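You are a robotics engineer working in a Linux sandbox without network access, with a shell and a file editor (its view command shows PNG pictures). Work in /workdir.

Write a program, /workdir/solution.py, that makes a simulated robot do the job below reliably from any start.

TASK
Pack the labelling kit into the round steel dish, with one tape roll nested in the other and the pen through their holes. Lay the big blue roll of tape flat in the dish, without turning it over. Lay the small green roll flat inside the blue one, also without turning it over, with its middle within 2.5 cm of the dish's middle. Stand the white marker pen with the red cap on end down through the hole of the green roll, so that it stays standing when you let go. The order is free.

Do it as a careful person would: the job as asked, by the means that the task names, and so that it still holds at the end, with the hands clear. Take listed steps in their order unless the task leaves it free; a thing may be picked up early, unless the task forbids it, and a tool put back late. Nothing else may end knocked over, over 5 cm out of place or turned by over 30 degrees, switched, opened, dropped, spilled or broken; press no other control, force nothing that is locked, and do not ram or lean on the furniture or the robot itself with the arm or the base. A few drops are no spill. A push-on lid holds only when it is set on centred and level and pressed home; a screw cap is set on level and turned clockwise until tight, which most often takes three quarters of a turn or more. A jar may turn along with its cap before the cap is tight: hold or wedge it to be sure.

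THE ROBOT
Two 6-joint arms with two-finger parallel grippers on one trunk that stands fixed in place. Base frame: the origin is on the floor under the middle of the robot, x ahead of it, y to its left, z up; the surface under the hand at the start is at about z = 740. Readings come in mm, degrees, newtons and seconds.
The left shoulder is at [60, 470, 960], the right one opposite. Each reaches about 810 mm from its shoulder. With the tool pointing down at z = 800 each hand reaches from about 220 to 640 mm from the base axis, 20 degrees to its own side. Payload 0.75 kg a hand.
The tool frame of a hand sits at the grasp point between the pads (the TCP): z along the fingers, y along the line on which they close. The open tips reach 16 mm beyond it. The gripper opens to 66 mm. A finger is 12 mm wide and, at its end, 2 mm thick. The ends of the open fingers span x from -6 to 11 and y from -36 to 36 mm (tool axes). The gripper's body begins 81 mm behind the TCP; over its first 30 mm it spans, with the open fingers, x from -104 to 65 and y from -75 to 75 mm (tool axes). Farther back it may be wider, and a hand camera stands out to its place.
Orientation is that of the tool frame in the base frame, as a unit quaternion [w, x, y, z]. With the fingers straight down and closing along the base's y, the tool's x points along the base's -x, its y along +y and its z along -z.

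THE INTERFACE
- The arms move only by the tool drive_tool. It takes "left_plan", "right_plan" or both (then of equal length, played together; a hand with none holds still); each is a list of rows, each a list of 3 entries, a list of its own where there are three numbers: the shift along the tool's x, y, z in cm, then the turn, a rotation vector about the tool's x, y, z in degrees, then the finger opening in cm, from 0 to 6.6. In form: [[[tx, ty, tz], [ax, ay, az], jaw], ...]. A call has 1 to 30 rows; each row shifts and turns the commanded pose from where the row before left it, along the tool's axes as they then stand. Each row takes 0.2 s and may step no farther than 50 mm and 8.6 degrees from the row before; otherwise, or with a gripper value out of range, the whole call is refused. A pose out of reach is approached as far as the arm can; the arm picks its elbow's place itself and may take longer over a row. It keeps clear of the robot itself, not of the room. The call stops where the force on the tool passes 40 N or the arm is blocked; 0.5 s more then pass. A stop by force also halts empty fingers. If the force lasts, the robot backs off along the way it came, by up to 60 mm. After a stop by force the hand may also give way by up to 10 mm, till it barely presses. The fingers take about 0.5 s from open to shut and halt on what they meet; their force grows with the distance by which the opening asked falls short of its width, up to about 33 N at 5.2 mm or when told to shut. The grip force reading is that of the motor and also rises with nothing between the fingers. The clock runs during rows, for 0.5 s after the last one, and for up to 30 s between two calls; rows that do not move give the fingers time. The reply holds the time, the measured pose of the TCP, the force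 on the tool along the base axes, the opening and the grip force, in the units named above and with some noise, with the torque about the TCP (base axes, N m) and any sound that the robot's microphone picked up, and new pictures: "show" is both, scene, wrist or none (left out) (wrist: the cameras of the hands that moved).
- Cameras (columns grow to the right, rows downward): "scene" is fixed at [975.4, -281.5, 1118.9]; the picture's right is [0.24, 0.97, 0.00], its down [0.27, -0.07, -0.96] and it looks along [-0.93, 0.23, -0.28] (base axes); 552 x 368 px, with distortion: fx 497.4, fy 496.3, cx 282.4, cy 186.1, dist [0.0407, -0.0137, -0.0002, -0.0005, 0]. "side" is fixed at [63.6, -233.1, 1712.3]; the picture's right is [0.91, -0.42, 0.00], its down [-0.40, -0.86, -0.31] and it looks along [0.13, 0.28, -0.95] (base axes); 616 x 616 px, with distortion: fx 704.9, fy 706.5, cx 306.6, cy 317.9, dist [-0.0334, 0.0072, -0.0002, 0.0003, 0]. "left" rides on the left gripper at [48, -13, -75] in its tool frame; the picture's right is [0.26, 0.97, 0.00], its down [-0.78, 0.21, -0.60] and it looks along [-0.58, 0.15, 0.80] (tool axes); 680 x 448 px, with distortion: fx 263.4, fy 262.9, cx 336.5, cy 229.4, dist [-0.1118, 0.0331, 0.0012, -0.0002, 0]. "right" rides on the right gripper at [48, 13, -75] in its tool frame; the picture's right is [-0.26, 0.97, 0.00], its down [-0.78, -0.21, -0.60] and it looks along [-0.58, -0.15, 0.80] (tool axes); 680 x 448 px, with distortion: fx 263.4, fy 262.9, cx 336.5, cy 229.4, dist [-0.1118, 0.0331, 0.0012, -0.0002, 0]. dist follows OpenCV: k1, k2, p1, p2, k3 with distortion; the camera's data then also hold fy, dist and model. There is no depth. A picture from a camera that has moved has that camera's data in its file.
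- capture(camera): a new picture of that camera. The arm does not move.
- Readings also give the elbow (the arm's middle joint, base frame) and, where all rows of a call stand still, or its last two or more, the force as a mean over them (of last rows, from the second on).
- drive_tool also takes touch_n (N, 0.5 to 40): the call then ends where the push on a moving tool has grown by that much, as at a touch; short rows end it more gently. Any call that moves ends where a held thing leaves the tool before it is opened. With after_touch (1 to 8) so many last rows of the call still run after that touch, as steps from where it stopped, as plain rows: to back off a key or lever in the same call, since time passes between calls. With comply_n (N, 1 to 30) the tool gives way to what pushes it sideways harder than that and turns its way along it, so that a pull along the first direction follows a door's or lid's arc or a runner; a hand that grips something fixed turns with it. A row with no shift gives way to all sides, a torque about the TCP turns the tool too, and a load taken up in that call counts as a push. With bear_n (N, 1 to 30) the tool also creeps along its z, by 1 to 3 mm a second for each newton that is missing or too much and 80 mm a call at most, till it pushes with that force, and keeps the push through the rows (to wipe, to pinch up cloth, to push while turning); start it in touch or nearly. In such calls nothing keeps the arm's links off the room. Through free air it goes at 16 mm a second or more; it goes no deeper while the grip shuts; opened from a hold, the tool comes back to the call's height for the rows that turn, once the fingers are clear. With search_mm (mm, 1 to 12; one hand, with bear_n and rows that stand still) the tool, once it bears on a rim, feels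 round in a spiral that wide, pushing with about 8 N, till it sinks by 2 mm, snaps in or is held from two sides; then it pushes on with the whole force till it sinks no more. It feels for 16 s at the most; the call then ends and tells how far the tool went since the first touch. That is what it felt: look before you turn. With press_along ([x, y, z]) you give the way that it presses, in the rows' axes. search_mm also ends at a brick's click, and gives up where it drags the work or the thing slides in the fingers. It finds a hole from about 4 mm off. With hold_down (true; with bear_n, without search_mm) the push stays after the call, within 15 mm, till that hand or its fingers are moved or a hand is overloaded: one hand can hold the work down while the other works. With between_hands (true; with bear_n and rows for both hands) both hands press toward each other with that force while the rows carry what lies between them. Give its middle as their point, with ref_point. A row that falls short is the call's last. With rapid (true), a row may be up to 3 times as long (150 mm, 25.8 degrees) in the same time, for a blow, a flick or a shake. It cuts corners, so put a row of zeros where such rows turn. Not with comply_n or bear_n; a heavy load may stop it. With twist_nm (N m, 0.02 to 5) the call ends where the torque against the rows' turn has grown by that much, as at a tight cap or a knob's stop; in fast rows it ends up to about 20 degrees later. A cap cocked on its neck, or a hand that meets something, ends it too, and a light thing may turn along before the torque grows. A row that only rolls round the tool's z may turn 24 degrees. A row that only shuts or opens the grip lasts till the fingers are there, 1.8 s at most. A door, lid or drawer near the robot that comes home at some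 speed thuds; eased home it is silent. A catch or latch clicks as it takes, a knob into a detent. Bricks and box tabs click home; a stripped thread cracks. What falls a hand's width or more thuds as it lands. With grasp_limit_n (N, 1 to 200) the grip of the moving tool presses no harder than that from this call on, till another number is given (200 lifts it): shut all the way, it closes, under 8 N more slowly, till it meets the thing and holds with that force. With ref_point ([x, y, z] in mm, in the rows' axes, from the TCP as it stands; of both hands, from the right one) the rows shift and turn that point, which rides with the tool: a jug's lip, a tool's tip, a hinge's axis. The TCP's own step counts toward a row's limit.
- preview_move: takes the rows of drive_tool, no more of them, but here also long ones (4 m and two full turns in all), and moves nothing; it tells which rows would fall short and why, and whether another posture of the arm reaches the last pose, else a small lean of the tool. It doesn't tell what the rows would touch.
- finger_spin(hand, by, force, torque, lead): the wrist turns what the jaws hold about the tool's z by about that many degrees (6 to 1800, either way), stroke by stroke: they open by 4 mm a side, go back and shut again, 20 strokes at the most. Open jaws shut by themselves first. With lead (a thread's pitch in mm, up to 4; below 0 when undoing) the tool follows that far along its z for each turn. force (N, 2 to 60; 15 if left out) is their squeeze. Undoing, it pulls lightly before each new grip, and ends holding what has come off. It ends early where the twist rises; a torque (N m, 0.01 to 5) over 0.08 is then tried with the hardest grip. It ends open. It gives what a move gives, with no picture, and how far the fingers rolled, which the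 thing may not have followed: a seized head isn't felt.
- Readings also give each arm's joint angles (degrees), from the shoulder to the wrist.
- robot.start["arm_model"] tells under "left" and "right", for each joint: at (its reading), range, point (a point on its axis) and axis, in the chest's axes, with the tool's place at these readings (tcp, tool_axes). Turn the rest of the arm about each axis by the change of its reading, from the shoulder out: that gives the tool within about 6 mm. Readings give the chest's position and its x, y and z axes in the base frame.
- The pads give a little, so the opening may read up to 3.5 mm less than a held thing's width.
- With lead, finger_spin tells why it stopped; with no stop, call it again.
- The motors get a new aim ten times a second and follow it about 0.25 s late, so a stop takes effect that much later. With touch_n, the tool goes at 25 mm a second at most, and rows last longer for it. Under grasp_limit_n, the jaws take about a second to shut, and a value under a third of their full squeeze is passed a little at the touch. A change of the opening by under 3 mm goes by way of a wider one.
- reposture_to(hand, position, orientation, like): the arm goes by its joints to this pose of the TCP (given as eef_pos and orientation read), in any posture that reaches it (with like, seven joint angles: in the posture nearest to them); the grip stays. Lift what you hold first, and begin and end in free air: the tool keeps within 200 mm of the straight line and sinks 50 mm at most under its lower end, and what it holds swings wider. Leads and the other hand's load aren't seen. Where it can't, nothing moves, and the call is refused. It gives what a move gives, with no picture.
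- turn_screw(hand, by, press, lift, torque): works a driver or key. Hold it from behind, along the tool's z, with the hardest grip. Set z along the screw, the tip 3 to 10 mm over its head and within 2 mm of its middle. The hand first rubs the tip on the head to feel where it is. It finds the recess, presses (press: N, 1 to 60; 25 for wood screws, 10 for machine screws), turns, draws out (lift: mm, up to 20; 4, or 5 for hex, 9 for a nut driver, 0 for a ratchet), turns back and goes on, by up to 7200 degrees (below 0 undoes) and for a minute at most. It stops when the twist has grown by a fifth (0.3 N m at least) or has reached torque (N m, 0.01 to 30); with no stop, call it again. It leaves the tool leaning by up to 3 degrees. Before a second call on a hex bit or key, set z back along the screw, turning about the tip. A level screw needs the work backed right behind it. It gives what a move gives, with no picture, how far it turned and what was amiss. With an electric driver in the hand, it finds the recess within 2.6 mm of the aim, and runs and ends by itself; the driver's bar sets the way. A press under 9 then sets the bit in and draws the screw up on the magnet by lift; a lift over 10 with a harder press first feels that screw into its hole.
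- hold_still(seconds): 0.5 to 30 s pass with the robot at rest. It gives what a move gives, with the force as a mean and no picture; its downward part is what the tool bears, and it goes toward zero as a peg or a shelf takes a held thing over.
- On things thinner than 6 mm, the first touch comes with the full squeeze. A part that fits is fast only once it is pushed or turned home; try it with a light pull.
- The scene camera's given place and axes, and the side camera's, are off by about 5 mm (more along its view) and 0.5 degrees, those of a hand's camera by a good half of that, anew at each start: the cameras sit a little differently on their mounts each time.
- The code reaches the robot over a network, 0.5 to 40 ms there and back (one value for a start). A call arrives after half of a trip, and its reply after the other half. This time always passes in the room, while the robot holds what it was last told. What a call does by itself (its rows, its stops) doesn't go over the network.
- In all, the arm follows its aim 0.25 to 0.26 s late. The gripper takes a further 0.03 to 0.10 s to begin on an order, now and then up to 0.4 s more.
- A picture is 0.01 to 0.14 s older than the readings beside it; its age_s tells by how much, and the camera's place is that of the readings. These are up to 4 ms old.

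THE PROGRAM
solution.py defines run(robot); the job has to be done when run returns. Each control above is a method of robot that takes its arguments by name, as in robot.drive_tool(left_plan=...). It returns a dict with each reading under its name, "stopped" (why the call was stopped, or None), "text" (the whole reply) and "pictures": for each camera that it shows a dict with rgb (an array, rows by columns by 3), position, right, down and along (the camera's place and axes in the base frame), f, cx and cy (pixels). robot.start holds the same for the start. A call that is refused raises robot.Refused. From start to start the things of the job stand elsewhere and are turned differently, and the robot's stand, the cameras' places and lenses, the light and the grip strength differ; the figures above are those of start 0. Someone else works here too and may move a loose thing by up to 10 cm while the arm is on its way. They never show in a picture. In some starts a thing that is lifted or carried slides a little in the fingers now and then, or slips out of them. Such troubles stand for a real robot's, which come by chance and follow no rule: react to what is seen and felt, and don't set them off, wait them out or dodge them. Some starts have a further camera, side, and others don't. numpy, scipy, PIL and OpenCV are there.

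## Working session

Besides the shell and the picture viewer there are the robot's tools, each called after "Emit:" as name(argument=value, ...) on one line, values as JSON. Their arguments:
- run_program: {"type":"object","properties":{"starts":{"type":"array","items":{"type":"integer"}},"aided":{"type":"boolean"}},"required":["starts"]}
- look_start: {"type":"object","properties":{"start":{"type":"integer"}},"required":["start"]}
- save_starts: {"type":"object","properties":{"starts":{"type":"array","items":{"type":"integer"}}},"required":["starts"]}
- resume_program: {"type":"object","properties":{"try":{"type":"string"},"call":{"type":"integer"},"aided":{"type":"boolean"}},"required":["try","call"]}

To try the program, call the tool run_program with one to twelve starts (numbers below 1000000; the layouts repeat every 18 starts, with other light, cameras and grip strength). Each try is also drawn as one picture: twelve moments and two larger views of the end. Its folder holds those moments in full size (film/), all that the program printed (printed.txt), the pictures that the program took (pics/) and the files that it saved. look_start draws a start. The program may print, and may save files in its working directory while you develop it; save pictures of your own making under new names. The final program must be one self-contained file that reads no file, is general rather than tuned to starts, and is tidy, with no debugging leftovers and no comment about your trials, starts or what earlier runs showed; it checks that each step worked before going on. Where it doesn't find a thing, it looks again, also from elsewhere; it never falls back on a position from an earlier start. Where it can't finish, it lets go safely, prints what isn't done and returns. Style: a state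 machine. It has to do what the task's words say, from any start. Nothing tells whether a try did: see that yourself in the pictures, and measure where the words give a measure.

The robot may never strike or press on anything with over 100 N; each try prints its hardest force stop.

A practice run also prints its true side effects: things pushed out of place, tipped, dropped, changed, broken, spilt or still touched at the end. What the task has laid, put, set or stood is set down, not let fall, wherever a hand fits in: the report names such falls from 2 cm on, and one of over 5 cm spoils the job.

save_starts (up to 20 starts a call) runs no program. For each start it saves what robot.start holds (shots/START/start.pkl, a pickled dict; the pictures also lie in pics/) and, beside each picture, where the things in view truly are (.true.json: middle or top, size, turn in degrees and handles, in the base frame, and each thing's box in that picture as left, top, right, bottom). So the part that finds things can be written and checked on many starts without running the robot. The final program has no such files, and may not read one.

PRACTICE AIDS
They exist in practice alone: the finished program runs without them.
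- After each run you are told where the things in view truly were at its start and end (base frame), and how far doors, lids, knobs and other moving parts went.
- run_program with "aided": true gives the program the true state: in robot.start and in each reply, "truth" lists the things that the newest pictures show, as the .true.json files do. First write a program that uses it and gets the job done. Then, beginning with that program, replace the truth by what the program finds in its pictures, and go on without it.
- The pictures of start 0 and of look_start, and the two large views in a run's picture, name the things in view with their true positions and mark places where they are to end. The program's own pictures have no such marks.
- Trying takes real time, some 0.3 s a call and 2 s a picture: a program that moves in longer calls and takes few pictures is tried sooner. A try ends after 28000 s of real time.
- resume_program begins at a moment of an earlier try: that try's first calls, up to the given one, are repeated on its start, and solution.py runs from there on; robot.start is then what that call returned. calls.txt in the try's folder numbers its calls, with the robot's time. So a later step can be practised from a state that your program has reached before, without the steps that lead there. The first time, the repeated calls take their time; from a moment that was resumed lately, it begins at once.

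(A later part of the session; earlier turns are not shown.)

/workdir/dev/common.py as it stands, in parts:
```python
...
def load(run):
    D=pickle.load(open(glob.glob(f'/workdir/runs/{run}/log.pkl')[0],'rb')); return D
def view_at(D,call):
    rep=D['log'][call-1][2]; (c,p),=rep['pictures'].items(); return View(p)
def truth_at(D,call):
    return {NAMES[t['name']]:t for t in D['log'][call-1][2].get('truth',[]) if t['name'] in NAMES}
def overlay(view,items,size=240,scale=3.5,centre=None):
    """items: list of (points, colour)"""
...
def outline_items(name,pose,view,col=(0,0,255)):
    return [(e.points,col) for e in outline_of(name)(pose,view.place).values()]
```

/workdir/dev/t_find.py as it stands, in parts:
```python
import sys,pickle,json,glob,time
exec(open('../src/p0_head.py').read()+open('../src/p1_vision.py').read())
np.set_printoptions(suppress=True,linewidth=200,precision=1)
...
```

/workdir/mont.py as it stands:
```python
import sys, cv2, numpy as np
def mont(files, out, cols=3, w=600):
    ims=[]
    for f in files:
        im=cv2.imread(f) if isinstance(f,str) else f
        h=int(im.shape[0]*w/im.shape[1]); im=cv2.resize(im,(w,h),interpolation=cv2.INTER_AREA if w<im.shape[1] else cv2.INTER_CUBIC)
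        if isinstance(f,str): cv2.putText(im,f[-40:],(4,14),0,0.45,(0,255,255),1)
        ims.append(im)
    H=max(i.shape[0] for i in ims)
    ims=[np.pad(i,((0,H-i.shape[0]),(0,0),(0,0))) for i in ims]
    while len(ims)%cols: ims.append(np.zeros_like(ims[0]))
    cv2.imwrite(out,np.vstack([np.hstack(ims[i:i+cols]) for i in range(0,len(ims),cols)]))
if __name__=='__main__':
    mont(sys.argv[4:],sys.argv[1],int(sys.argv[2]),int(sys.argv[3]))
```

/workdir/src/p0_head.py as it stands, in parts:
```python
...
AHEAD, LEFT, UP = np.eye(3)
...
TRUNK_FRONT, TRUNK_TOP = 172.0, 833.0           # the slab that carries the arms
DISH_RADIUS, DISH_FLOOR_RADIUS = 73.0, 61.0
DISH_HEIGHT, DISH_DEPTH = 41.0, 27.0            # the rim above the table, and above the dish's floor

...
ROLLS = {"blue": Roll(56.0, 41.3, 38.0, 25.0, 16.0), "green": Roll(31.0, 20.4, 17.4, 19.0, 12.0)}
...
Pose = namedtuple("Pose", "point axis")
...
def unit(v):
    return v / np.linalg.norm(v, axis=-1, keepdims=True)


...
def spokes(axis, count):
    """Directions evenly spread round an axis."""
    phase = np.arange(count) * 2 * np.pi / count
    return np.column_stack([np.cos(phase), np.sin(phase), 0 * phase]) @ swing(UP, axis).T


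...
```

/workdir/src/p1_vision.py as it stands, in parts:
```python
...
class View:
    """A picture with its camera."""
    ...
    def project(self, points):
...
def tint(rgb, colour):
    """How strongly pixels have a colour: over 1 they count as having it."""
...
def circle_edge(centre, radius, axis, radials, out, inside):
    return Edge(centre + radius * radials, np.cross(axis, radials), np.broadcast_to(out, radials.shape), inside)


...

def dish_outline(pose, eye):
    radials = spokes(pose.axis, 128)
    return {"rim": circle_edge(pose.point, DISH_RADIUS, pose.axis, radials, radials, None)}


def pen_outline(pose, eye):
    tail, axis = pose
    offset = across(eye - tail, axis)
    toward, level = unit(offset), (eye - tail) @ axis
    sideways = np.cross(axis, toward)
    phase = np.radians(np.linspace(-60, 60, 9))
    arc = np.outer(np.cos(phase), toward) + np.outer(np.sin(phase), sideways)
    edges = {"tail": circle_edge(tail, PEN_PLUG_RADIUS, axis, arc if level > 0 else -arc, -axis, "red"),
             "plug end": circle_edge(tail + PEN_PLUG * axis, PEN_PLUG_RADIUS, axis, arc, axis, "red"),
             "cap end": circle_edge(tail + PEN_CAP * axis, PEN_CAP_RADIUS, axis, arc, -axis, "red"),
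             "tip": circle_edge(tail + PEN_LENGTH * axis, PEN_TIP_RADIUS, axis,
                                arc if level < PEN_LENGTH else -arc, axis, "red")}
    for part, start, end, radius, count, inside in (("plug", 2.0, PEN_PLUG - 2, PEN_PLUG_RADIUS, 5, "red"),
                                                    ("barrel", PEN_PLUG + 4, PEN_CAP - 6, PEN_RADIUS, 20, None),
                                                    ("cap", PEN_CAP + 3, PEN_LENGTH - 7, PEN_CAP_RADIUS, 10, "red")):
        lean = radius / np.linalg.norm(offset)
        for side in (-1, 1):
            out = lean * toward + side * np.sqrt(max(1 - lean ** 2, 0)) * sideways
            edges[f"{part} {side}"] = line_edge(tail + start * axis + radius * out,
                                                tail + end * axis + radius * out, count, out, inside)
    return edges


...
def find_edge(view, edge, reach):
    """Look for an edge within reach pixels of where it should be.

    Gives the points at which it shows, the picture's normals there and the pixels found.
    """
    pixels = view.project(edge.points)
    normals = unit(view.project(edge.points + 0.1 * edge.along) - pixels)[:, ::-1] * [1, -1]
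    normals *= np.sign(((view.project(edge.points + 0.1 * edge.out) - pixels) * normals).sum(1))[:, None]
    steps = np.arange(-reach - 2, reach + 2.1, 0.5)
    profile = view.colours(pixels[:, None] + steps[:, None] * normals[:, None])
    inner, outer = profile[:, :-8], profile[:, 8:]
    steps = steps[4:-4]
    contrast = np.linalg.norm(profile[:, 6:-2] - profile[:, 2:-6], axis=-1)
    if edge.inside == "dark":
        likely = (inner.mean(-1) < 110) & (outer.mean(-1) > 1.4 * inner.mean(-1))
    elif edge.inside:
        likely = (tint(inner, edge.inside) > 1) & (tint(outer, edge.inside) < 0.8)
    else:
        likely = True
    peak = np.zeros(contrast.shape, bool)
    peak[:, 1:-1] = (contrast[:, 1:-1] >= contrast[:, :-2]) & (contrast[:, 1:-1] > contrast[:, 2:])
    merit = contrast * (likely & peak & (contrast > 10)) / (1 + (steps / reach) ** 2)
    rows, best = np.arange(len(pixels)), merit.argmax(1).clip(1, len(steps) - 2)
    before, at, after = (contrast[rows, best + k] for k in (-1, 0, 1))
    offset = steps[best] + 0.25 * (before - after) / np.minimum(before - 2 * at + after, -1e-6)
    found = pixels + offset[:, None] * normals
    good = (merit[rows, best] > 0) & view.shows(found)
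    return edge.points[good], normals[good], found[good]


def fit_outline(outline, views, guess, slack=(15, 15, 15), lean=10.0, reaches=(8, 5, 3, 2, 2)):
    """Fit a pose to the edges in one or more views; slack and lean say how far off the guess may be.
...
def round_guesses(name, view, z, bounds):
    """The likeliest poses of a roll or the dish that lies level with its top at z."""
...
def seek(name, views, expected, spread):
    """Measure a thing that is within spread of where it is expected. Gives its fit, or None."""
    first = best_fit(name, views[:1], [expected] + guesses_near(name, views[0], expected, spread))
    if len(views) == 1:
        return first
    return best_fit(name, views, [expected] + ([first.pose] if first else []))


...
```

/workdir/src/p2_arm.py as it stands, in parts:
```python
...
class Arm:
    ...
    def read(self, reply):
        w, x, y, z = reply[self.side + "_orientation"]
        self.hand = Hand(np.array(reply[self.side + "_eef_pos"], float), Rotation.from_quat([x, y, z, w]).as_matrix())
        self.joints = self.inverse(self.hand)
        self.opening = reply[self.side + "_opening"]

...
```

View /workdir/v/a.png

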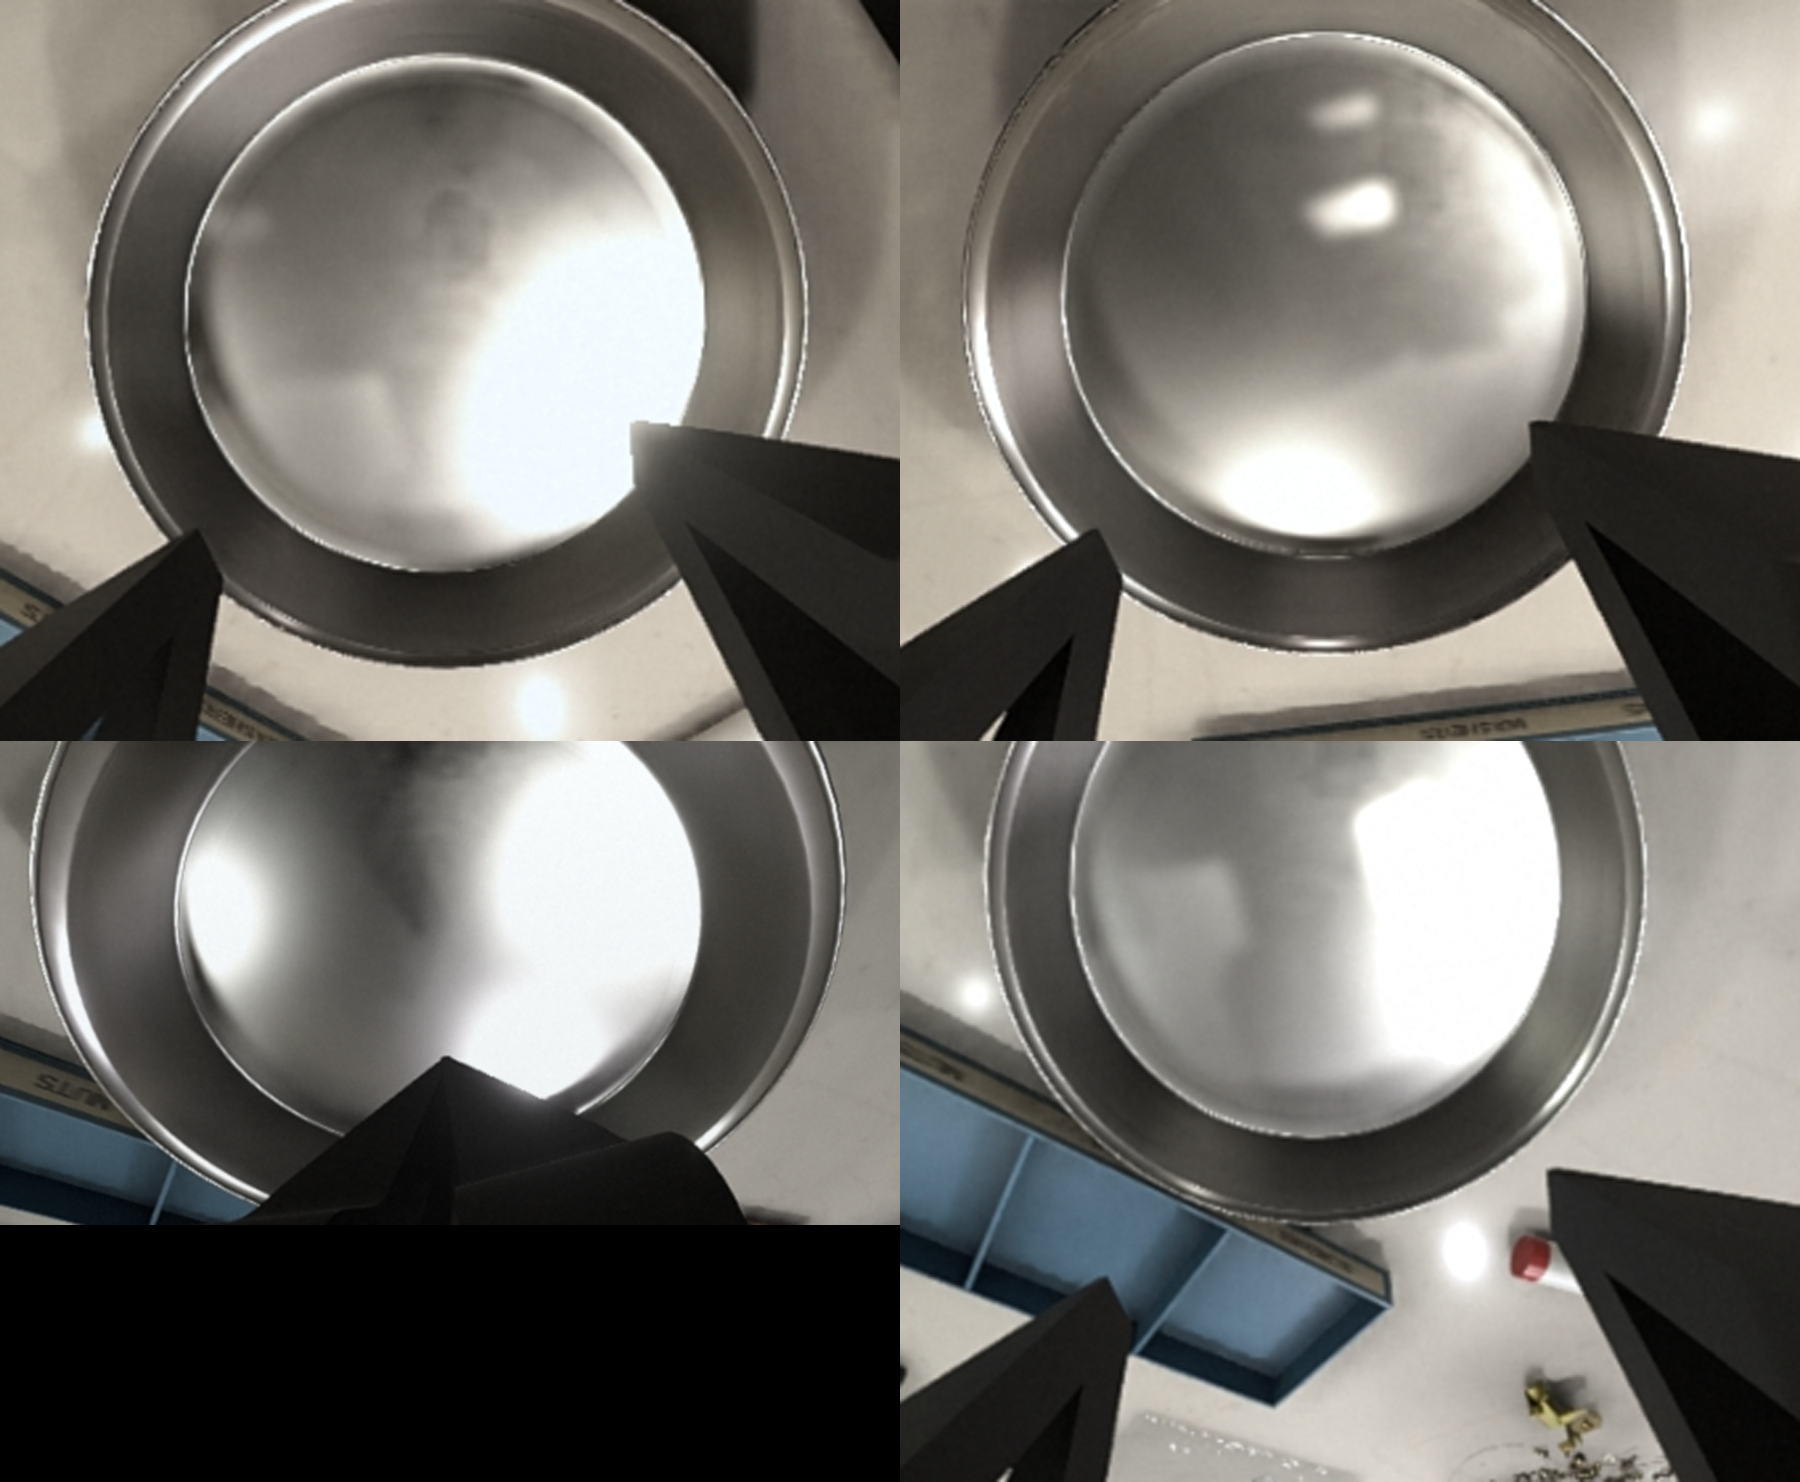

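```bash
cd /workdir; python3 - <<'E'
s=open('src/p1_vision.py').read()
old=s[s.index('def dish_outline'):s.index('def pen_outline')]
new='''def dish_outline(pose, eye):
    radials = spokes(pose.axis, 96)

    def circle(radius, depth, inside_rim):
        centre = pose.point - depth * pose.axis
        points = centre + radius * radials
        through = points + (eye - points) * depth / ((eye - centre) @ pose.axis)
        gap = DISH_RADIUS - np.linalg.norm(through - pose.point, axis=1)
        shown = radials[gap > 7 if inside_rim else gap < -5]
        return circle_edge(centre, radius, pose.axis, shown, shown, "steel")

    return {"rim": circle_edge(pose.point, DISH_RADIUS, pose.axis, radials, radials, "steel"),
            "floor": circle(DISH_FLOOR_RADIUS, DISH_DEPTH, True), "foot": circle(DISH_FOOT_RADIUS, DISH_FOOT_DEPTH, False)}


'''
s=s.replace(old,new)
s=s.replace('''    if edge.inside == "dark":
''','''    merit = contrast
    if edge.inside == "steel":
        likely = np.max([tint(rgb, colour) for rgb in (inner, outer) for colour in ROLLS], axis=0) < 2
        merit = np.minimum(contrast, 30) * np.exp(steps / 6)
    elif edge.inside == "dark":
''').replace("merit = contrast * (likely & peak","merit = merit * (likely & peak")
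open('src/p1_vision.py','w').write(s)
s=open('src/p0_head.py').read()
s=s.replace("DISH_RADIUS, DISH_FLOOR_RADIUS = 73.0, 61.0","DISH_RADIUS, DISH_FLOOR_RADIUS, DISH_FOOT_RADIUS = 75.0, 63.0, 65.0").replace("DISH_HEIGHT, DISH_DEPTH = 41.0, 27.0 ","DISH_HEIGHT, DISH_DEPTH, DISH_FOOT_DEPTH = 41.0, 27.0, 29.0")
open('src/p0_head.py','w').write(s)
E
cat > dev/dish0.py <<'E'
from common import *
import common
D=load('007_start2'); ims=[]; S=[]
def pic(f):
    j=json.load(open(f+'.json')); j['rgb']=cv2.imread(f+'.png')[...,::-1]; return View(j)
for c in (13,15,18,20):
    v=view_at(D,c); t=truth_at(D,c)
    b=np.array(t['blue']['centre'])+[0,0,12.5]
    f=seek('blue',[v],Pose(b,UP),60)
    g=Pose(np.array([280,-60,781.])+f.pose.point-b,unit(np.array([2,-1.3,57])))
    S.append((v,g))
for n in ('028','029'):
    v=pic(f'../runs/002_start0/pics/{n}_right'); S.append((v,round_guesses('dish',v,781,(200,400,-200,0))[0]))
for v,g in S:
    pose,sh=fit_outline(dish_outline,[v],g); print(pose.point-g.point,pose.axis*57.3,sh)
    out=[]
    for k,e in dish_outline(pose,v.place).items():
        if len(e.points):
            p,n,f=find_edge(v,e,3); out.append((k,round(np.median(((f-v.project(p))*n).sum(1)),2)))
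    print('   ',out)
    ims.append(overlay(v,outline_items('dish',pose,v),200 if len(ims)<4 else 300,3 if len(ims)<4 else 2,pose.point))
mont(ims,'../v/a.png',3,600)
E
cd dev; python3 dish0.py
```

```text
[-4.3  1.4 -0. ] [ 2.3 -1.6 57.2] [{'rim': 0.6875, 'floor': 0.30357142857142855, 'foot': 0.64}]
    [('rim', np.float64(0.08)), ('floor', np.float64(-0.24)), ('foot', np.float64(-0.63))]
[-3.8  1.5  0.3] [ 3.1 -1.2 57.2] [{'rim': 0.6354166666666666, 'floor': 0.2857142857142857, 'foot': 1.0}]
    [('rim', np.float64(0.1)), ('floor', np.float64(-0.44)), ('foot', np.float64(0.01))]
[-2.6 -2.2  2.2] [ 0.4 -1.  57.3] [{'rim': 0.4375, 'floor': 0.32142857142857145, 'foot': 0.28}]
    [('rim', np.float64(0.09)), ('floor', np.float64(-0.16)), ('foot', np.float64(-0.37))]
[-2.5  1.1 -0. ] [ 2.7 -0.6 57.2] [{'rim': 0.40625, 'floor': 0.4909090909090909, 'foot': 0.8076923076923077}]
    [('rim', np.float64(0.3)), ('floor', np.float64(-0.0)), ('foot', np.float64(-0.15))]
[ 1.7 -0.8 -2.1] [ 2.1 -1.9 57.2] [{'rim': 0.59375, 'floor': 0.7604166666666666, 'foot': 0.0}]
    [('rim', np.float64(0.08)), ('floor', np.float64(-0.07))]
[-3.  -3.7  4.3] [-1.3 -0.5 57.3] [{'rim': 0.16666666666666666, 'floor': 0.12698412698412698, 'foot': 0.0}]
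    [('rim', np.float64(0.11)), ('floor', np.float64(0.29)), ('foot', np.float64(nan))]
numpy/_core/fromnumeric.py:3860: RuntimeWarning: Mean of empty slice.
  return _methods._mean(a, axis=axis, dtype=dtype,
numpy/_core/_methods.py:144: RuntimeWarning: invalid value encountered in scalar divide
  ret = ret.dtype.type(ret / rcount)
```

View /workdir/v/a.png

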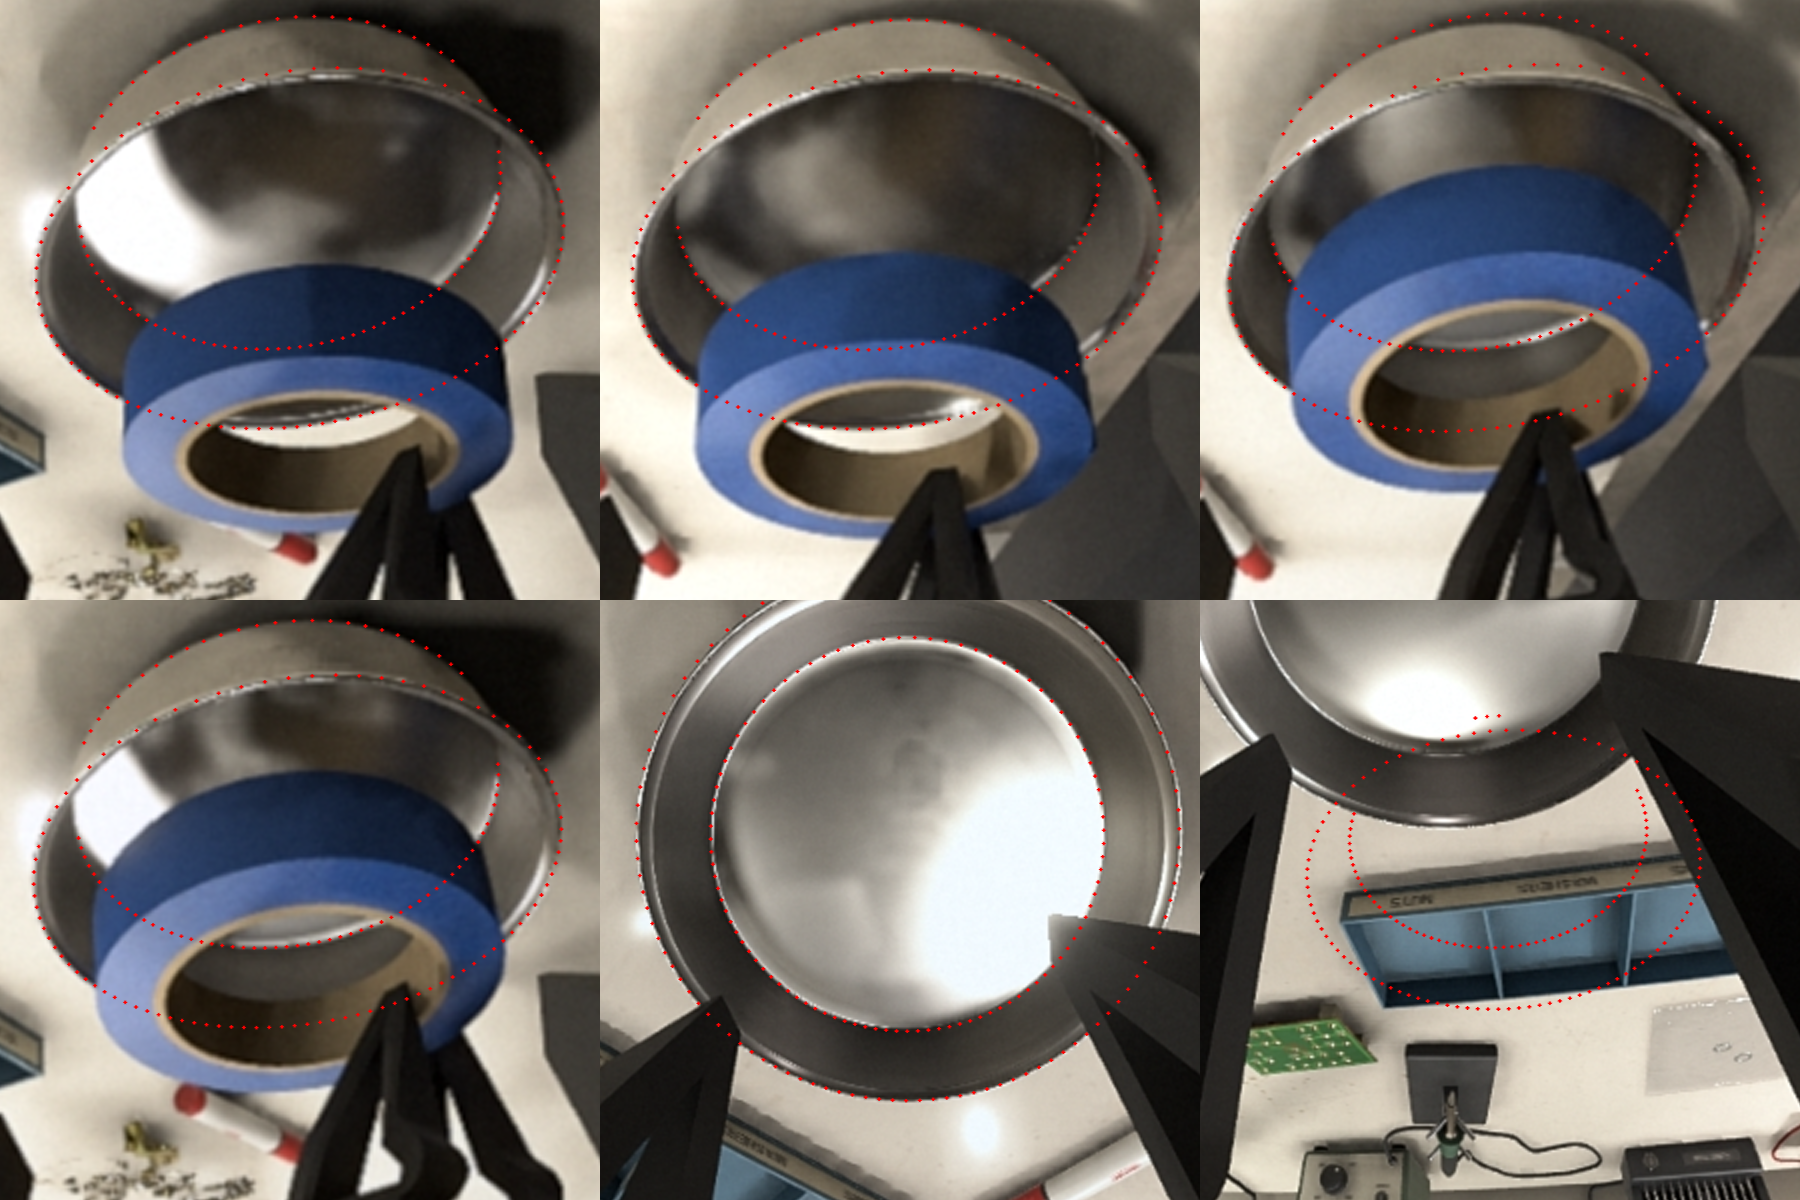

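```bash
cd /workdir && wc -l src/*.py dev/*.py && cat build.sh && cat src/p0_head.py
```

```text
  111 src/p0_head.py
  313 src/p1_vision.py
  185 src/p2_arm.py
  121 src/p3_plan.py
  283 src/p4_job.py
   30 dev/an1.py
   30 dev/an2.py
   18 dev/an3.py
   21 dev/an4.py
   10 dev/an5.py
   23 dev/common.py
   22 dev/dish0.py
   24 dev/ex2.py
   24 dev/ex3.py
   59 dev/kin0.py
   78 dev/kin1.py
   12 dev/lay.py
   26 dev/t_find.py
   28 dev/t_plan.py
   13 dev/t_sight.py
   13 dev/tips0.py
   59 dev/tips1.py
   56 dev/trace.py
   49 dev/vis0.py
 1608 total
#!/bin/bash
cd /workdir; cat src/p[0-9]*.py > solution.py
if [ "$1" != final ]; then cat dev/trace.py >> solution.py; fi
python3 -m py_compile solution.py; wc -l solution.py
"""Pack the labelling kit: blue roll into the dish, green roll into the blue one, pen on end in the green one.

A hand picks each thing under its own camera. While it sets the thing down, the camera of the other hand
measures the thing against its target. Lengths are in mm and angles in degrees, in the base frame.
"""
import copy
from collections import Counter, namedtuple
from enum import Enum, auto

import cv2
import numpy as np
from scipy.spatial.transform import Rotation

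AHEAD, LEFT, UP = np.eye(3)

TABLE_Z = 740.0
BENCH = (150.0, 700.0, -520.0, 520.0)           # the part of the table that is searched: x and y bounds
TRUNK_FRONT, TRUNK_TOP = 172.0, 833.0           # the slab that carries the arms
DISH_RADIUS, DISH_FLOOR_RADIUS, DISH_FOOT_RADIUS = 75.0, 63.0, 65.0
DISH_HEIGHT, DISH_DEPTH, DISH_FOOT_DEPTH = 41.0, 27.0, 29.0           # the rim above the table, and above the dish's floor

# outer, core and hole are radii; bite is how far the finger tips reach down the wall.
Roll = namedtuple("Roll", "outer core hole height bite")
ROLLS = {"blue": Roll(56.0, 41.3, 38.0, 25.0, 16.0), "green": Roll(31.0, 20.4, 17.4, 19.0, 12.0)}

# Along the pen from its flat tail: red plug, white barrel, red cap.
PEN_PLUG, PEN_CAP, PEN_LENGTH = 8.2, 90.0, 135.0
PEN_PLUG_RADIUS, PEN_RADIUS, PEN_CAP_RADIUS, PEN_TIP_RADIUS = 8.2, 8.5, 8.9, 6.5

# Of a roll or the dish: the middle of its top, and its axis. Of the pen: its tail, and the way to its cap.
Pose = namedtuple("Pose", "point axis")
# The TCP and the tool's axes.
Hand = namedtuple("Hand", "point axes")

FULL_OPENING, FINGER_REACH = 66.0, 16.0
CAMERA_PLACE = np.array([48.0, 0.0, -75.0])


# ---------------------------------------------------------------- geometry

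def unit(v):
    return v / np.linalg.norm(v, axis=-1, keepdims=True)


def turn(vector):
    """The rotation matrix of a rotation vector."""
    return cv2.Rodrigues(np.radians(np.asarray(vector, float)))[0]


def turn_between(start, end):
    """The rotation vector, in base axes, that takes one rotation matrix to another."""
    return Rotation.from_matrix(end @ start.T).as_rotvec(degrees=True)


def angle(a, b):
    return np.degrees(np.arctan2(np.linalg.norm(np.cross(a, b)), a @ b))


def swing(a, b):
    """The smallest rotation that takes direction a to direction b."""
    normal = np.cross(a, b)
    return turn(normal * angle(a, b) / max(np.linalg.norm(normal), 1e-12))


def heading(degrees):
    return np.array([np.cos(np.radians(degrees)), np.sin(np.radians(degrees)), 0.0])


def across(v, axis):
    """The part of v that is square to the axis."""
    return v - np.multiply.outer(v @ axis, axis)


def spokes(axis, count):
    """Directions evenly spread round an axis."""
    phase = np.arange(count) * 2 * np.pi / count
    return np.column_stack([np.cos(phase), np.sin(phase), 0 * phase]) @ swing(UP, axis).T


def level_distance(a, b):
    return np.linalg.norm((a - b)[..., :2], axis=-1)




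def hand_axes(head, tilt=0.0):
    """Fingers down with the camera facing the heading, then tilted toward that heading."""
    return turn(head * UP) @ np.diag([-1.0, 1.0, -1.0]) @ turn(-tilt * LEFT)


def raised(hand, height):
    return Hand(hand.point + height * UP, hand.axes)


def backed(hand, distance):
    return Hand(hand.point - distance * hand.axes[:, 2], hand.axes)


def grip_of(pose, hand):
    """A pose in the tool's frame."""
    return Pose(hand.axes.T @ (pose.point - hand.point), hand.axes.T @ pose.axis)


def pose_of(grip, hand):
    return Pose(hand.point + hand.axes @ grip.point, hand.axes @ grip.axis)


def hand_for(pose, grip, axes):
    """The hand that has a thing in this pose by this grip, turned as little as can be from the given axes."""
    axes = swing(axes @ grip.axis, pose.axis) @ axes
    return Hand(pose.point - axes @ grip.point, axes)
```

```bash
cd /workdir && cat src/p1_vision.py
```

```text
# ---------------------------------------------------------------- pictures

class View:
    """A picture with its camera."""

    def __init__(self, picture):
        self.rgb = np.asarray(picture["rgb"], np.float32)
        self.place = np.array(picture["position"], float)
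        u, _, vt = np.linalg.svd(np.column_stack([picture["right"], picture["down"], picture["along"]]))
        self.axes = u @ vt
        self.focal = np.array([picture["f"], picture.get("fy", picture["f"])])
        self.centre = np.array([picture["cx"], picture["cy"]])
        self.dist = np.array(picture.get("dist", np.zeros(5)), float)

    def moved(self, rotation=np.eye(3), pivot=0.0, shift=0.0):
        """The same picture, with its camera turned about a pivot and shifted."""
        view = copy.copy(self)
        view.place = rotation @ (self.place - pivot) + pivot + shift
        view.axes = rotation @ self.axes
        return view

    def project(self, points):
        local = (points - self.place) @ self.axes
        depth = np.maximum(local[..., 2], np.linalg.norm(local[..., :2], axis=-1) / 1.9)
        x, y = local[..., 0] / depth, local[..., 1] / depth
        k1, k2, p1, p2, k3 = self.dist
        r2 = x * x + y * y
        gain = 1 + r2 * (k1 + r2 * (k2 + r2 * k3))
        return np.stack([x * gain + 2 * p1 * x * y + p2 * (r2 + 2 * x * x),
                         y * gain + 2 * p2 * x * y + p1 * (r2 + 2 * y * y)], -1) * self.focal + self.centre

    def rays(self, pixels):
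        matrix = np.array([[self.focal[0], 0, self.centre[0]], [0, self.focal[1], self.centre[1]], [0, 0, 1]])
        flat = cv2.undistortPointsIter(np.array(pixels, float).reshape(-1, 1, 2), matrix, self.dist, None, None,
                                       (cv2.TERM_CRITERIA_COUNT, 30, 0)).reshape(-1, 2)
        return unit(np.column_stack([flat, np.ones(len(flat))])) @ self.axes.T

    def colours(self, pixels):
        pixels = pixels.astype(np.float32)
        return cv2.remap(self.rgb, pixels[..., 0], pixels[..., 1], cv2.INTER_LINEAR)

    def shows(self, pixels):
        return ((pixels > 3) & (pixels < np.array(self.rgb.shape[1::-1]) - 4)).all(-1)


def tint(rgb, colour):
    """How strongly pixels have a colour: over 1 they count as having it."""
    r, g, b = np.moveaxis(rgb, -1, 0)
    total = r + g + b + 20
    if colour == "blue":
        return (b - r) / total / 0.05
    if colour == "green":
        return (g - (2 * r + b) / 3) / total / 0.06
    return (r - np.maximum(g, b)) / total / 0.17


# ---------------------------------------------------------------- outlines and their fit to pictures

# Points on an edge, the edge's direction, the way out of the thing, and what lies on its inner side:
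# a colour, "dark" or None for any contrast.
Edge = namedtuple("Edge", "points along out inside")
Fit = namedtuple("Fit", "pose support")


def circle_edge(centre, radius, axis, radials, out, inside):
    return Edge(centre + radius * radials, np.cross(axis, radials), np.broadcast_to(out, radials.shape), inside)


def line_edge(start, end, count, out, inside):
    points = np.linspace(start, end, count)
    return Edge(points, np.broadcast_to(unit(end - start), points.shape), np.broadcast_to(out, points.shape), inside)


def roll_outline(name, pose, eye):
    roll = ROLLS[name]
    radials = spokes(pose.axis, 96)
    facing = radials @ (eye - pose.point) - roll.outer
    far, near = radials[facing < 0], radials[facing > 0.3 * np.linalg.norm(eye - pose.point)]
    return {"core": circle_edge(pose.point, roll.core, pose.axis, radials, -radials, name),
            "top": circle_edge(pose.point, roll.outer, pose.axis, far, far, name),
            "foot": circle_edge(pose.point - roll.height * pose.axis, roll.outer, pose.axis, near, near, name)}


def dish_outline(pose, eye):
    radials = spokes(pose.axis, 96)

    def circle(radius, depth, inside_rim):
        centre = pose.point - depth * pose.axis
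        points = centre + radius * radials
        through = points + (eye - points) * depth / ((eye - centre) @ pose.axis)
        gap = DISH_RADIUS - np.linalg.norm(through - pose.point, axis=1)
        shown = radials[gap > 7 if inside_rim else gap < -5]
        return circle_edge(centre, radius, pose.axis, shown, shown, "steel")

    return {"rim": circle_edge(pose.point, DISH_RADIUS, pose.axis, radials, radials, "steel"),
            "floor": circle(DISH_FLOOR_RADIUS, DISH_DEPTH, True), "foot": circle(DISH_FOOT_RADIUS, DISH_FOOT_DEPTH, False)}


def pen_outline(pose, eye):
    tail, axis = pose
    offset = across(eye - tail, axis)
    toward, level = unit(offset), (eye - tail) @ axis
    sideways = np.cross(axis, toward)
    phase = np.radians(np.linspace(-60, 60, 9))
    arc = np.outer(np.cos(phase), toward) + np.outer(np.sin(phase), sideways)
    edges = {"tail": circle_edge(tail, PEN_PLUG_RADIUS, axis, arc if level > 0 else -arc, -axis, "red"),
             "plug end": circle_edge(tail + PEN_PLUG * axis, PEN_PLUG_RADIUS, axis, arc, axis, "red"),
             "cap end": circle_edge(tail + PEN_CAP * axis, PEN_CAP_RADIUS, axis, arc, -axis, "red"),
             "tip": circle_edge(tail + PEN_LENGTH * axis, PEN_TIP_RADIUS, axis,
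                                arc if level < PEN_LENGTH else -arc, axis, "red")}
    for part, start, end, radius, count, inside in (("plug", 2.0, PEN_PLUG - 2, PEN_PLUG_RADIUS, 5, "red"),
                                                    ("barrel", PEN_PLUG + 4, PEN_CAP - 6, PEN_RADIUS, 20, None),
                                                    ("cap", PEN_CAP + 3, PEN_LENGTH - 7, PEN_CAP_RADIUS, 10, "red")):
        lean = radius / np.linalg.norm(offset)
        for side in (-1, 1):
            out = lean * toward + side * np.sqrt(max(1 - lean ** 2, 0)) * sideways
            edges[f"{part} {side}"] = line_edge(tail + start * axis + radius * out,
                                                tail + end * axis + radius * out, count, out, inside)
    return edges


def finger_outline(pose, eye):
    """The tips of the fully open fingers, in the tool's frame."""
    edges = {}
    for side in (-1, 1):
        for part, start, end, count, out in (("end", (0, 0, 16.3), (8, 0, 16.3), 6, (0, -1, 1)),
                                             ("inner", (-3.1, 0.4, 12), (-13.4, 3.3, -16), 14, (-1, -1, 0)),
                                             ("outer", (8.7, 5.6, 12), (12, 12.3, -4), 12, (1, 0, 0.5))):
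            mirror, root = np.array([1, side, 1]), pose.point + side * FULL_OPENING / 2 * LEFT
            edges[f"{part} {side}"] = line_edge(root + mirror * start, root + mirror * end, count, mirror * out, "dark")
    return edges


def outline_of(name):
    if name in ROLLS:
        return lambda pose, eye: roll_outline(name, pose, eye)
    return pen_outline if name == "pen" else dish_outline


def find_edge(view, edge, reach):
    """Look for an edge within reach pixels of where it should be.

    Gives the points at which it shows, the picture's normals there and the pixels found.
    """
    pixels = view.project(edge.points)
    normals = unit(view.project(edge.points + 0.1 * edge.along) - pixels)[:, ::-1] * [1, -1]
    normals *= np.sign(((view.project(edge.points + 0.1 * edge.out) - pixels) * normals).sum(1))[:, None]
    steps = np.arange(-reach - 2, reach + 2.1, 0.5)
    profile = view.colours(pixels[:, None] + steps[:, None] * normals[:, None])
    inner, outer = profile[:, :-8], profile[:, 8:]
    steps = steps[4:-4]
    contrast = np.linalg.norm(profile[:, 6:-2] - profile[:, 2:-6], axis=-1)
    merit = contrast
    if edge.inside == "steel":
        likely = np.max([tint(rgb, colour) for rgb in (inner, outer) for colour in ROLLS], axis=0) < 2
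        merit = np.minimum(contrast, 30) * np.exp(steps / 6)
    elif edge.inside == "dark":
        likely = (inner.mean(-1) < 110) & (outer.mean(-1) > 1.4 * inner.mean(-1))
    elif edge.inside:
        likely = (tint(inner, edge.inside) > 1) & (tint(outer, edge.inside) < 0.8)
    else:
        likely = True
    peak = np.zeros(contrast.shape, bool)
    peak[:, 1:-1] = (contrast[:, 1:-1] >= contrast[:, :-2]) & (contrast[:, 1:-1] > contrast[:, 2:])
    merit = merit * (likely & peak & (contrast > 10)) / (1 + (steps / reach) ** 2)
    rows, best = np.arange(len(pixels)), merit.argmax(1).clip(1, len(steps) - 2)
    before, at, after = (contrast[rows, best + k] for k in (-1, 0, 1))
    offset = steps[best] + 0.25 * (before - after) / np.minimum(before - 2 * at + after, -1e-6)
    found = pixels + offset[:, None] * normals
    good = (merit[rows, best] > 0) & view.shows(found)
    return edge.points[good], normals[good], found[good]


def fit_outline(outline, views, guess, slack=(15, 15, 15), lean=10.0, reaches=(8, 5, 3, 2, 2)):
    """Fit a pose to the edges in one or more views; slack and lean say how far off the guess may be.

    Gives the pose and, for each view, the share of each part of the outline that the view bears out.
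    """
    pose = guess
    prior = 1 / np.r_[slack, np.radians([lean] * 3)] ** 2
    for reach in reaches:
        rows, misses, owners = [np.zeros((0, 6))], [np.zeros(0)], []
        outlines = [outline(pose, view.place) for view in views]
        for index, view in enumerate(views):
            for part, edge in outlines[index].items():
                if len(edge.points):
                    points, normals, found = find_edge(view, edge, reach)
                    pixels = view.project(points)
                    slope = np.einsum("kni,ni->nk", view.project(points + np.eye(3)[:, None] * 0.1) - pixels,
                                      normals) * 10
                    rows.append(np.column_stack([slope, np.cross(points - pose.point, slope)]))
                    misses.append(((found - pixels) * normals).sum(1))
                    owners += [(index, part)] * len(points)
        rows, misses = np.vstack(rows), np.concatenate(misses)
        back = np.r_[guess.point - pose.point, np.cross(pose.axis, guess.axis)]
        step = np.zeros(6)
        for scale in np.geomspace(reach / 2, reach / 5, 8):
            weights = 1 / (1 + ((misses - rows @ step) / scale) ** 2) ** 2 / (3 * scale) ** 2
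            step = np.linalg.solve(rows.T @ (rows * weights[:, None]) + np.diag(prior),
                                   rows.T @ (weights * misses) + prior * back)
        pose = Pose(pose.point + step[:3], turn(np.degrees(step[3:])) @ pose.axis)
    borne = Counter(owner for owner, miss in zip(owners, misses - rows @ step) if abs(miss) < 0.8)
    return pose, [{part: borne[index, part] / max(len(edge.points), 1) for part, edge in edges.items()}
                  for index, edges in enumerate(outlines)]


def support(name, shares):
    """How well a view bears out a fit: from 1 on it is believed."""
    if name in ROLLS:
        return min(shares["core"] / 0.3, max(shares["top"], shares["foot"]) / 0.25)
    if name == "dish":
        return shares["rim"] / 0.4
    plug, barrel, cap = (np.mean([shares[part] for part in shares if part.startswith(words)])
                         for words in (("plug", "tail"), "barrel", ("cap", "tip")))
    return min(max(plug, barrel), cap) / 0.35


def best_fit(name, views, guesses, slack=(15, 15, 15), lean=8.0):
    """The best of the fits from several guesses; None if none is believed."""
    fits = [fit_outline(outline_of(name), views, guess, slack, lean) for guess in guesses]
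    fits = [Fit(pose, min(support(name, each) for each in shares)) for pose, shares in fits]
    return max((fit for fit in fits if fit.support >= 1), key=lambda fit: fit.support, default=None)


# ---------------------------------------------------------------- finding things

def plan_view(view, z, bounds, cell):
    """The picture laid out on a level plane: the grid's points, their colours and whether they are in view."""
    x, y = np.meshgrid(np.arange(bounds[0], bounds[1], cell), np.arange(bounds[2], bounds[3], cell), indexing="ij")
    grid = np.stack([x, y, np.full(x.shape, z)], -1)
    pixels = view.project(grid)
    return grid, view.colours(pixels), view.shows(pixels)


def round_guesses(name, view, z, bounds):
    """The likeliest poses of a roll or the dish that lies level with its top at z."""
    cell = 2.0
    margin = DISH_RADIUS + 10
    grid, colours, seen = plan_view(view, z, np.add(bounds, margin * np.array([-1, 1, -1, 1])), cell)
    x, y = np.mgrid[-40:41, -40:41] * cell
    radius = np.hypot(x, y)

    def band(inner, outer):
        mask = (radius >= inner) & (radius < outer)
        return mask / mask.sum()

    if name in ROLLS:
        roll = ROLLS[name]
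        kernel = band(roll.core, roll.outer) - band(roll.core - 12, roll.core) - band(roll.outer, roll.outer + 8) / 2
        score = cv2.filter2D((tint(colours, name) > 1).astype(float), -1, kernel)
    else:
        dx, dy = np.gradient(cv2.GaussianBlur(np.log(colours.mean(-1) + 20), (0, 0), 0.7))
        weight = cv2.erode(seen.astype(np.uint8), np.ones((7, 7))) / (dx * dx + dy * dy + 0.03 ** 2)
        ring, phase = band(DISH_RADIUS - 5, DISH_RADIUS + 3), 2 * np.arctan2(y, x)
        score = (cv2.filter2D(((dx * dx - dy * dy) * weight).astype(float), -1, ring * np.cos(phase))
                 + cv2.filter2D((2 * dx * dy * weight).astype(float), -1, ring * np.sin(phase)))
    within = ((grid[..., 0] >= bounds[0]) & (grid[..., 0] <= bounds[1])
              & (grid[..., 1] >= bounds[2]) & (grid[..., 1] <= bounds[3]))
    peaks = within & (score > 0.15) & (score >= cv2.dilate(score, np.ones((15, 15))))
    return [Pose(point, UP) for point in grid[peaks][np.argsort(-score[peaks])[:2]]]


def red_pairs(view):
    """The rays to pairs of red patches that may be the pen's plug and its cap."""
    mask = cv2.morphologyEx((tint(view.rgb, "red") > 1).astype(np.uint8), cv2.MORPH_CLOSE, np.ones((3, 3)))
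    count, _, stats, centres = cv2.connectedComponentsWithStats(mask)
    patches = sorted((k for k in range(1, count) if stats[k, 4] >= 8), key=lambda k: -stats[k, 4])[:30]
    if len(patches) < 2:
        return []
    rays = dict(zip(patches, view.rays(centres[patches])))
    return [(rays[plug], rays[cap]) for plug in patches for cap in patches
            if plug != cap and 0.6 < stats[cap, 4] / stats[plug, 4] < 30]


def pen_guesses(view, point, normal):
    """Poses of the pen, in the plane through the point, that agree with the red patches."""
    guesses = []
    for rays in red_pairs(view):
        plug, cap = (view.place + ray * ((point - view.place) @ normal) / (ray @ normal) for ray in rays)
        if abs(np.linalg.norm(cap - plug) / ((PEN_LENGTH + PEN_CAP - PEN_PLUG) / 2) - 1) < 0.25:
            axis = unit(cap - plug)
            guesses.append(Pose((plug + cap) / 2 - axis * (PEN_PLUG + PEN_CAP + PEN_LENGTH) / 4, axis))
    return guesses


def middle(name, pose):
    return pose.point + (PEN_LENGTH / 2 * pose.axis if name == "pen" else 0)


def guesses_near(name, view, expected, spread):
    """Poses worth a fit, within spread of the expected one and about as high."""
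    centre = middle(name, expected)
    if name == "pen":
        normal = UP if abs(expected.axis[2]) < 0.4 else across(view.place - centre, expected.axis)
        guesses = pen_guesses(view, centre, normal)
    else:
        bounds = centre[[0, 0, 1, 1]] + spread * np.array([-1, 1, -1, 1])
        guesses = [guess for rise in (-15, 0, 15) for guess in round_guesses(name, view, centre[2] + rise, bounds)]
    return [guess for guess in guesses if level_distance(middle(name, guess), centre) < spread]


def seek(name, views, expected, spread):
    """Measure a thing that is within spread of where it is expected. Gives its fit, or None."""
    first = best_fit(name, views[:1], [expected] + guesses_near(name, views[0], expected, spread))
    if len(views) == 1:
        return first
    return best_fit(name, views, [expected] + ([first.pose] if first else []))


def levelled(view, pose):
    """A view and a flat thing's pose in it, both turned about the camera so that the thing is level."""
    rotation = swing(pose.axis, UP)
    return view.moved(rotation, view.place), Pose(view.place + rotation @ (pose.point - view.place), UP)
```

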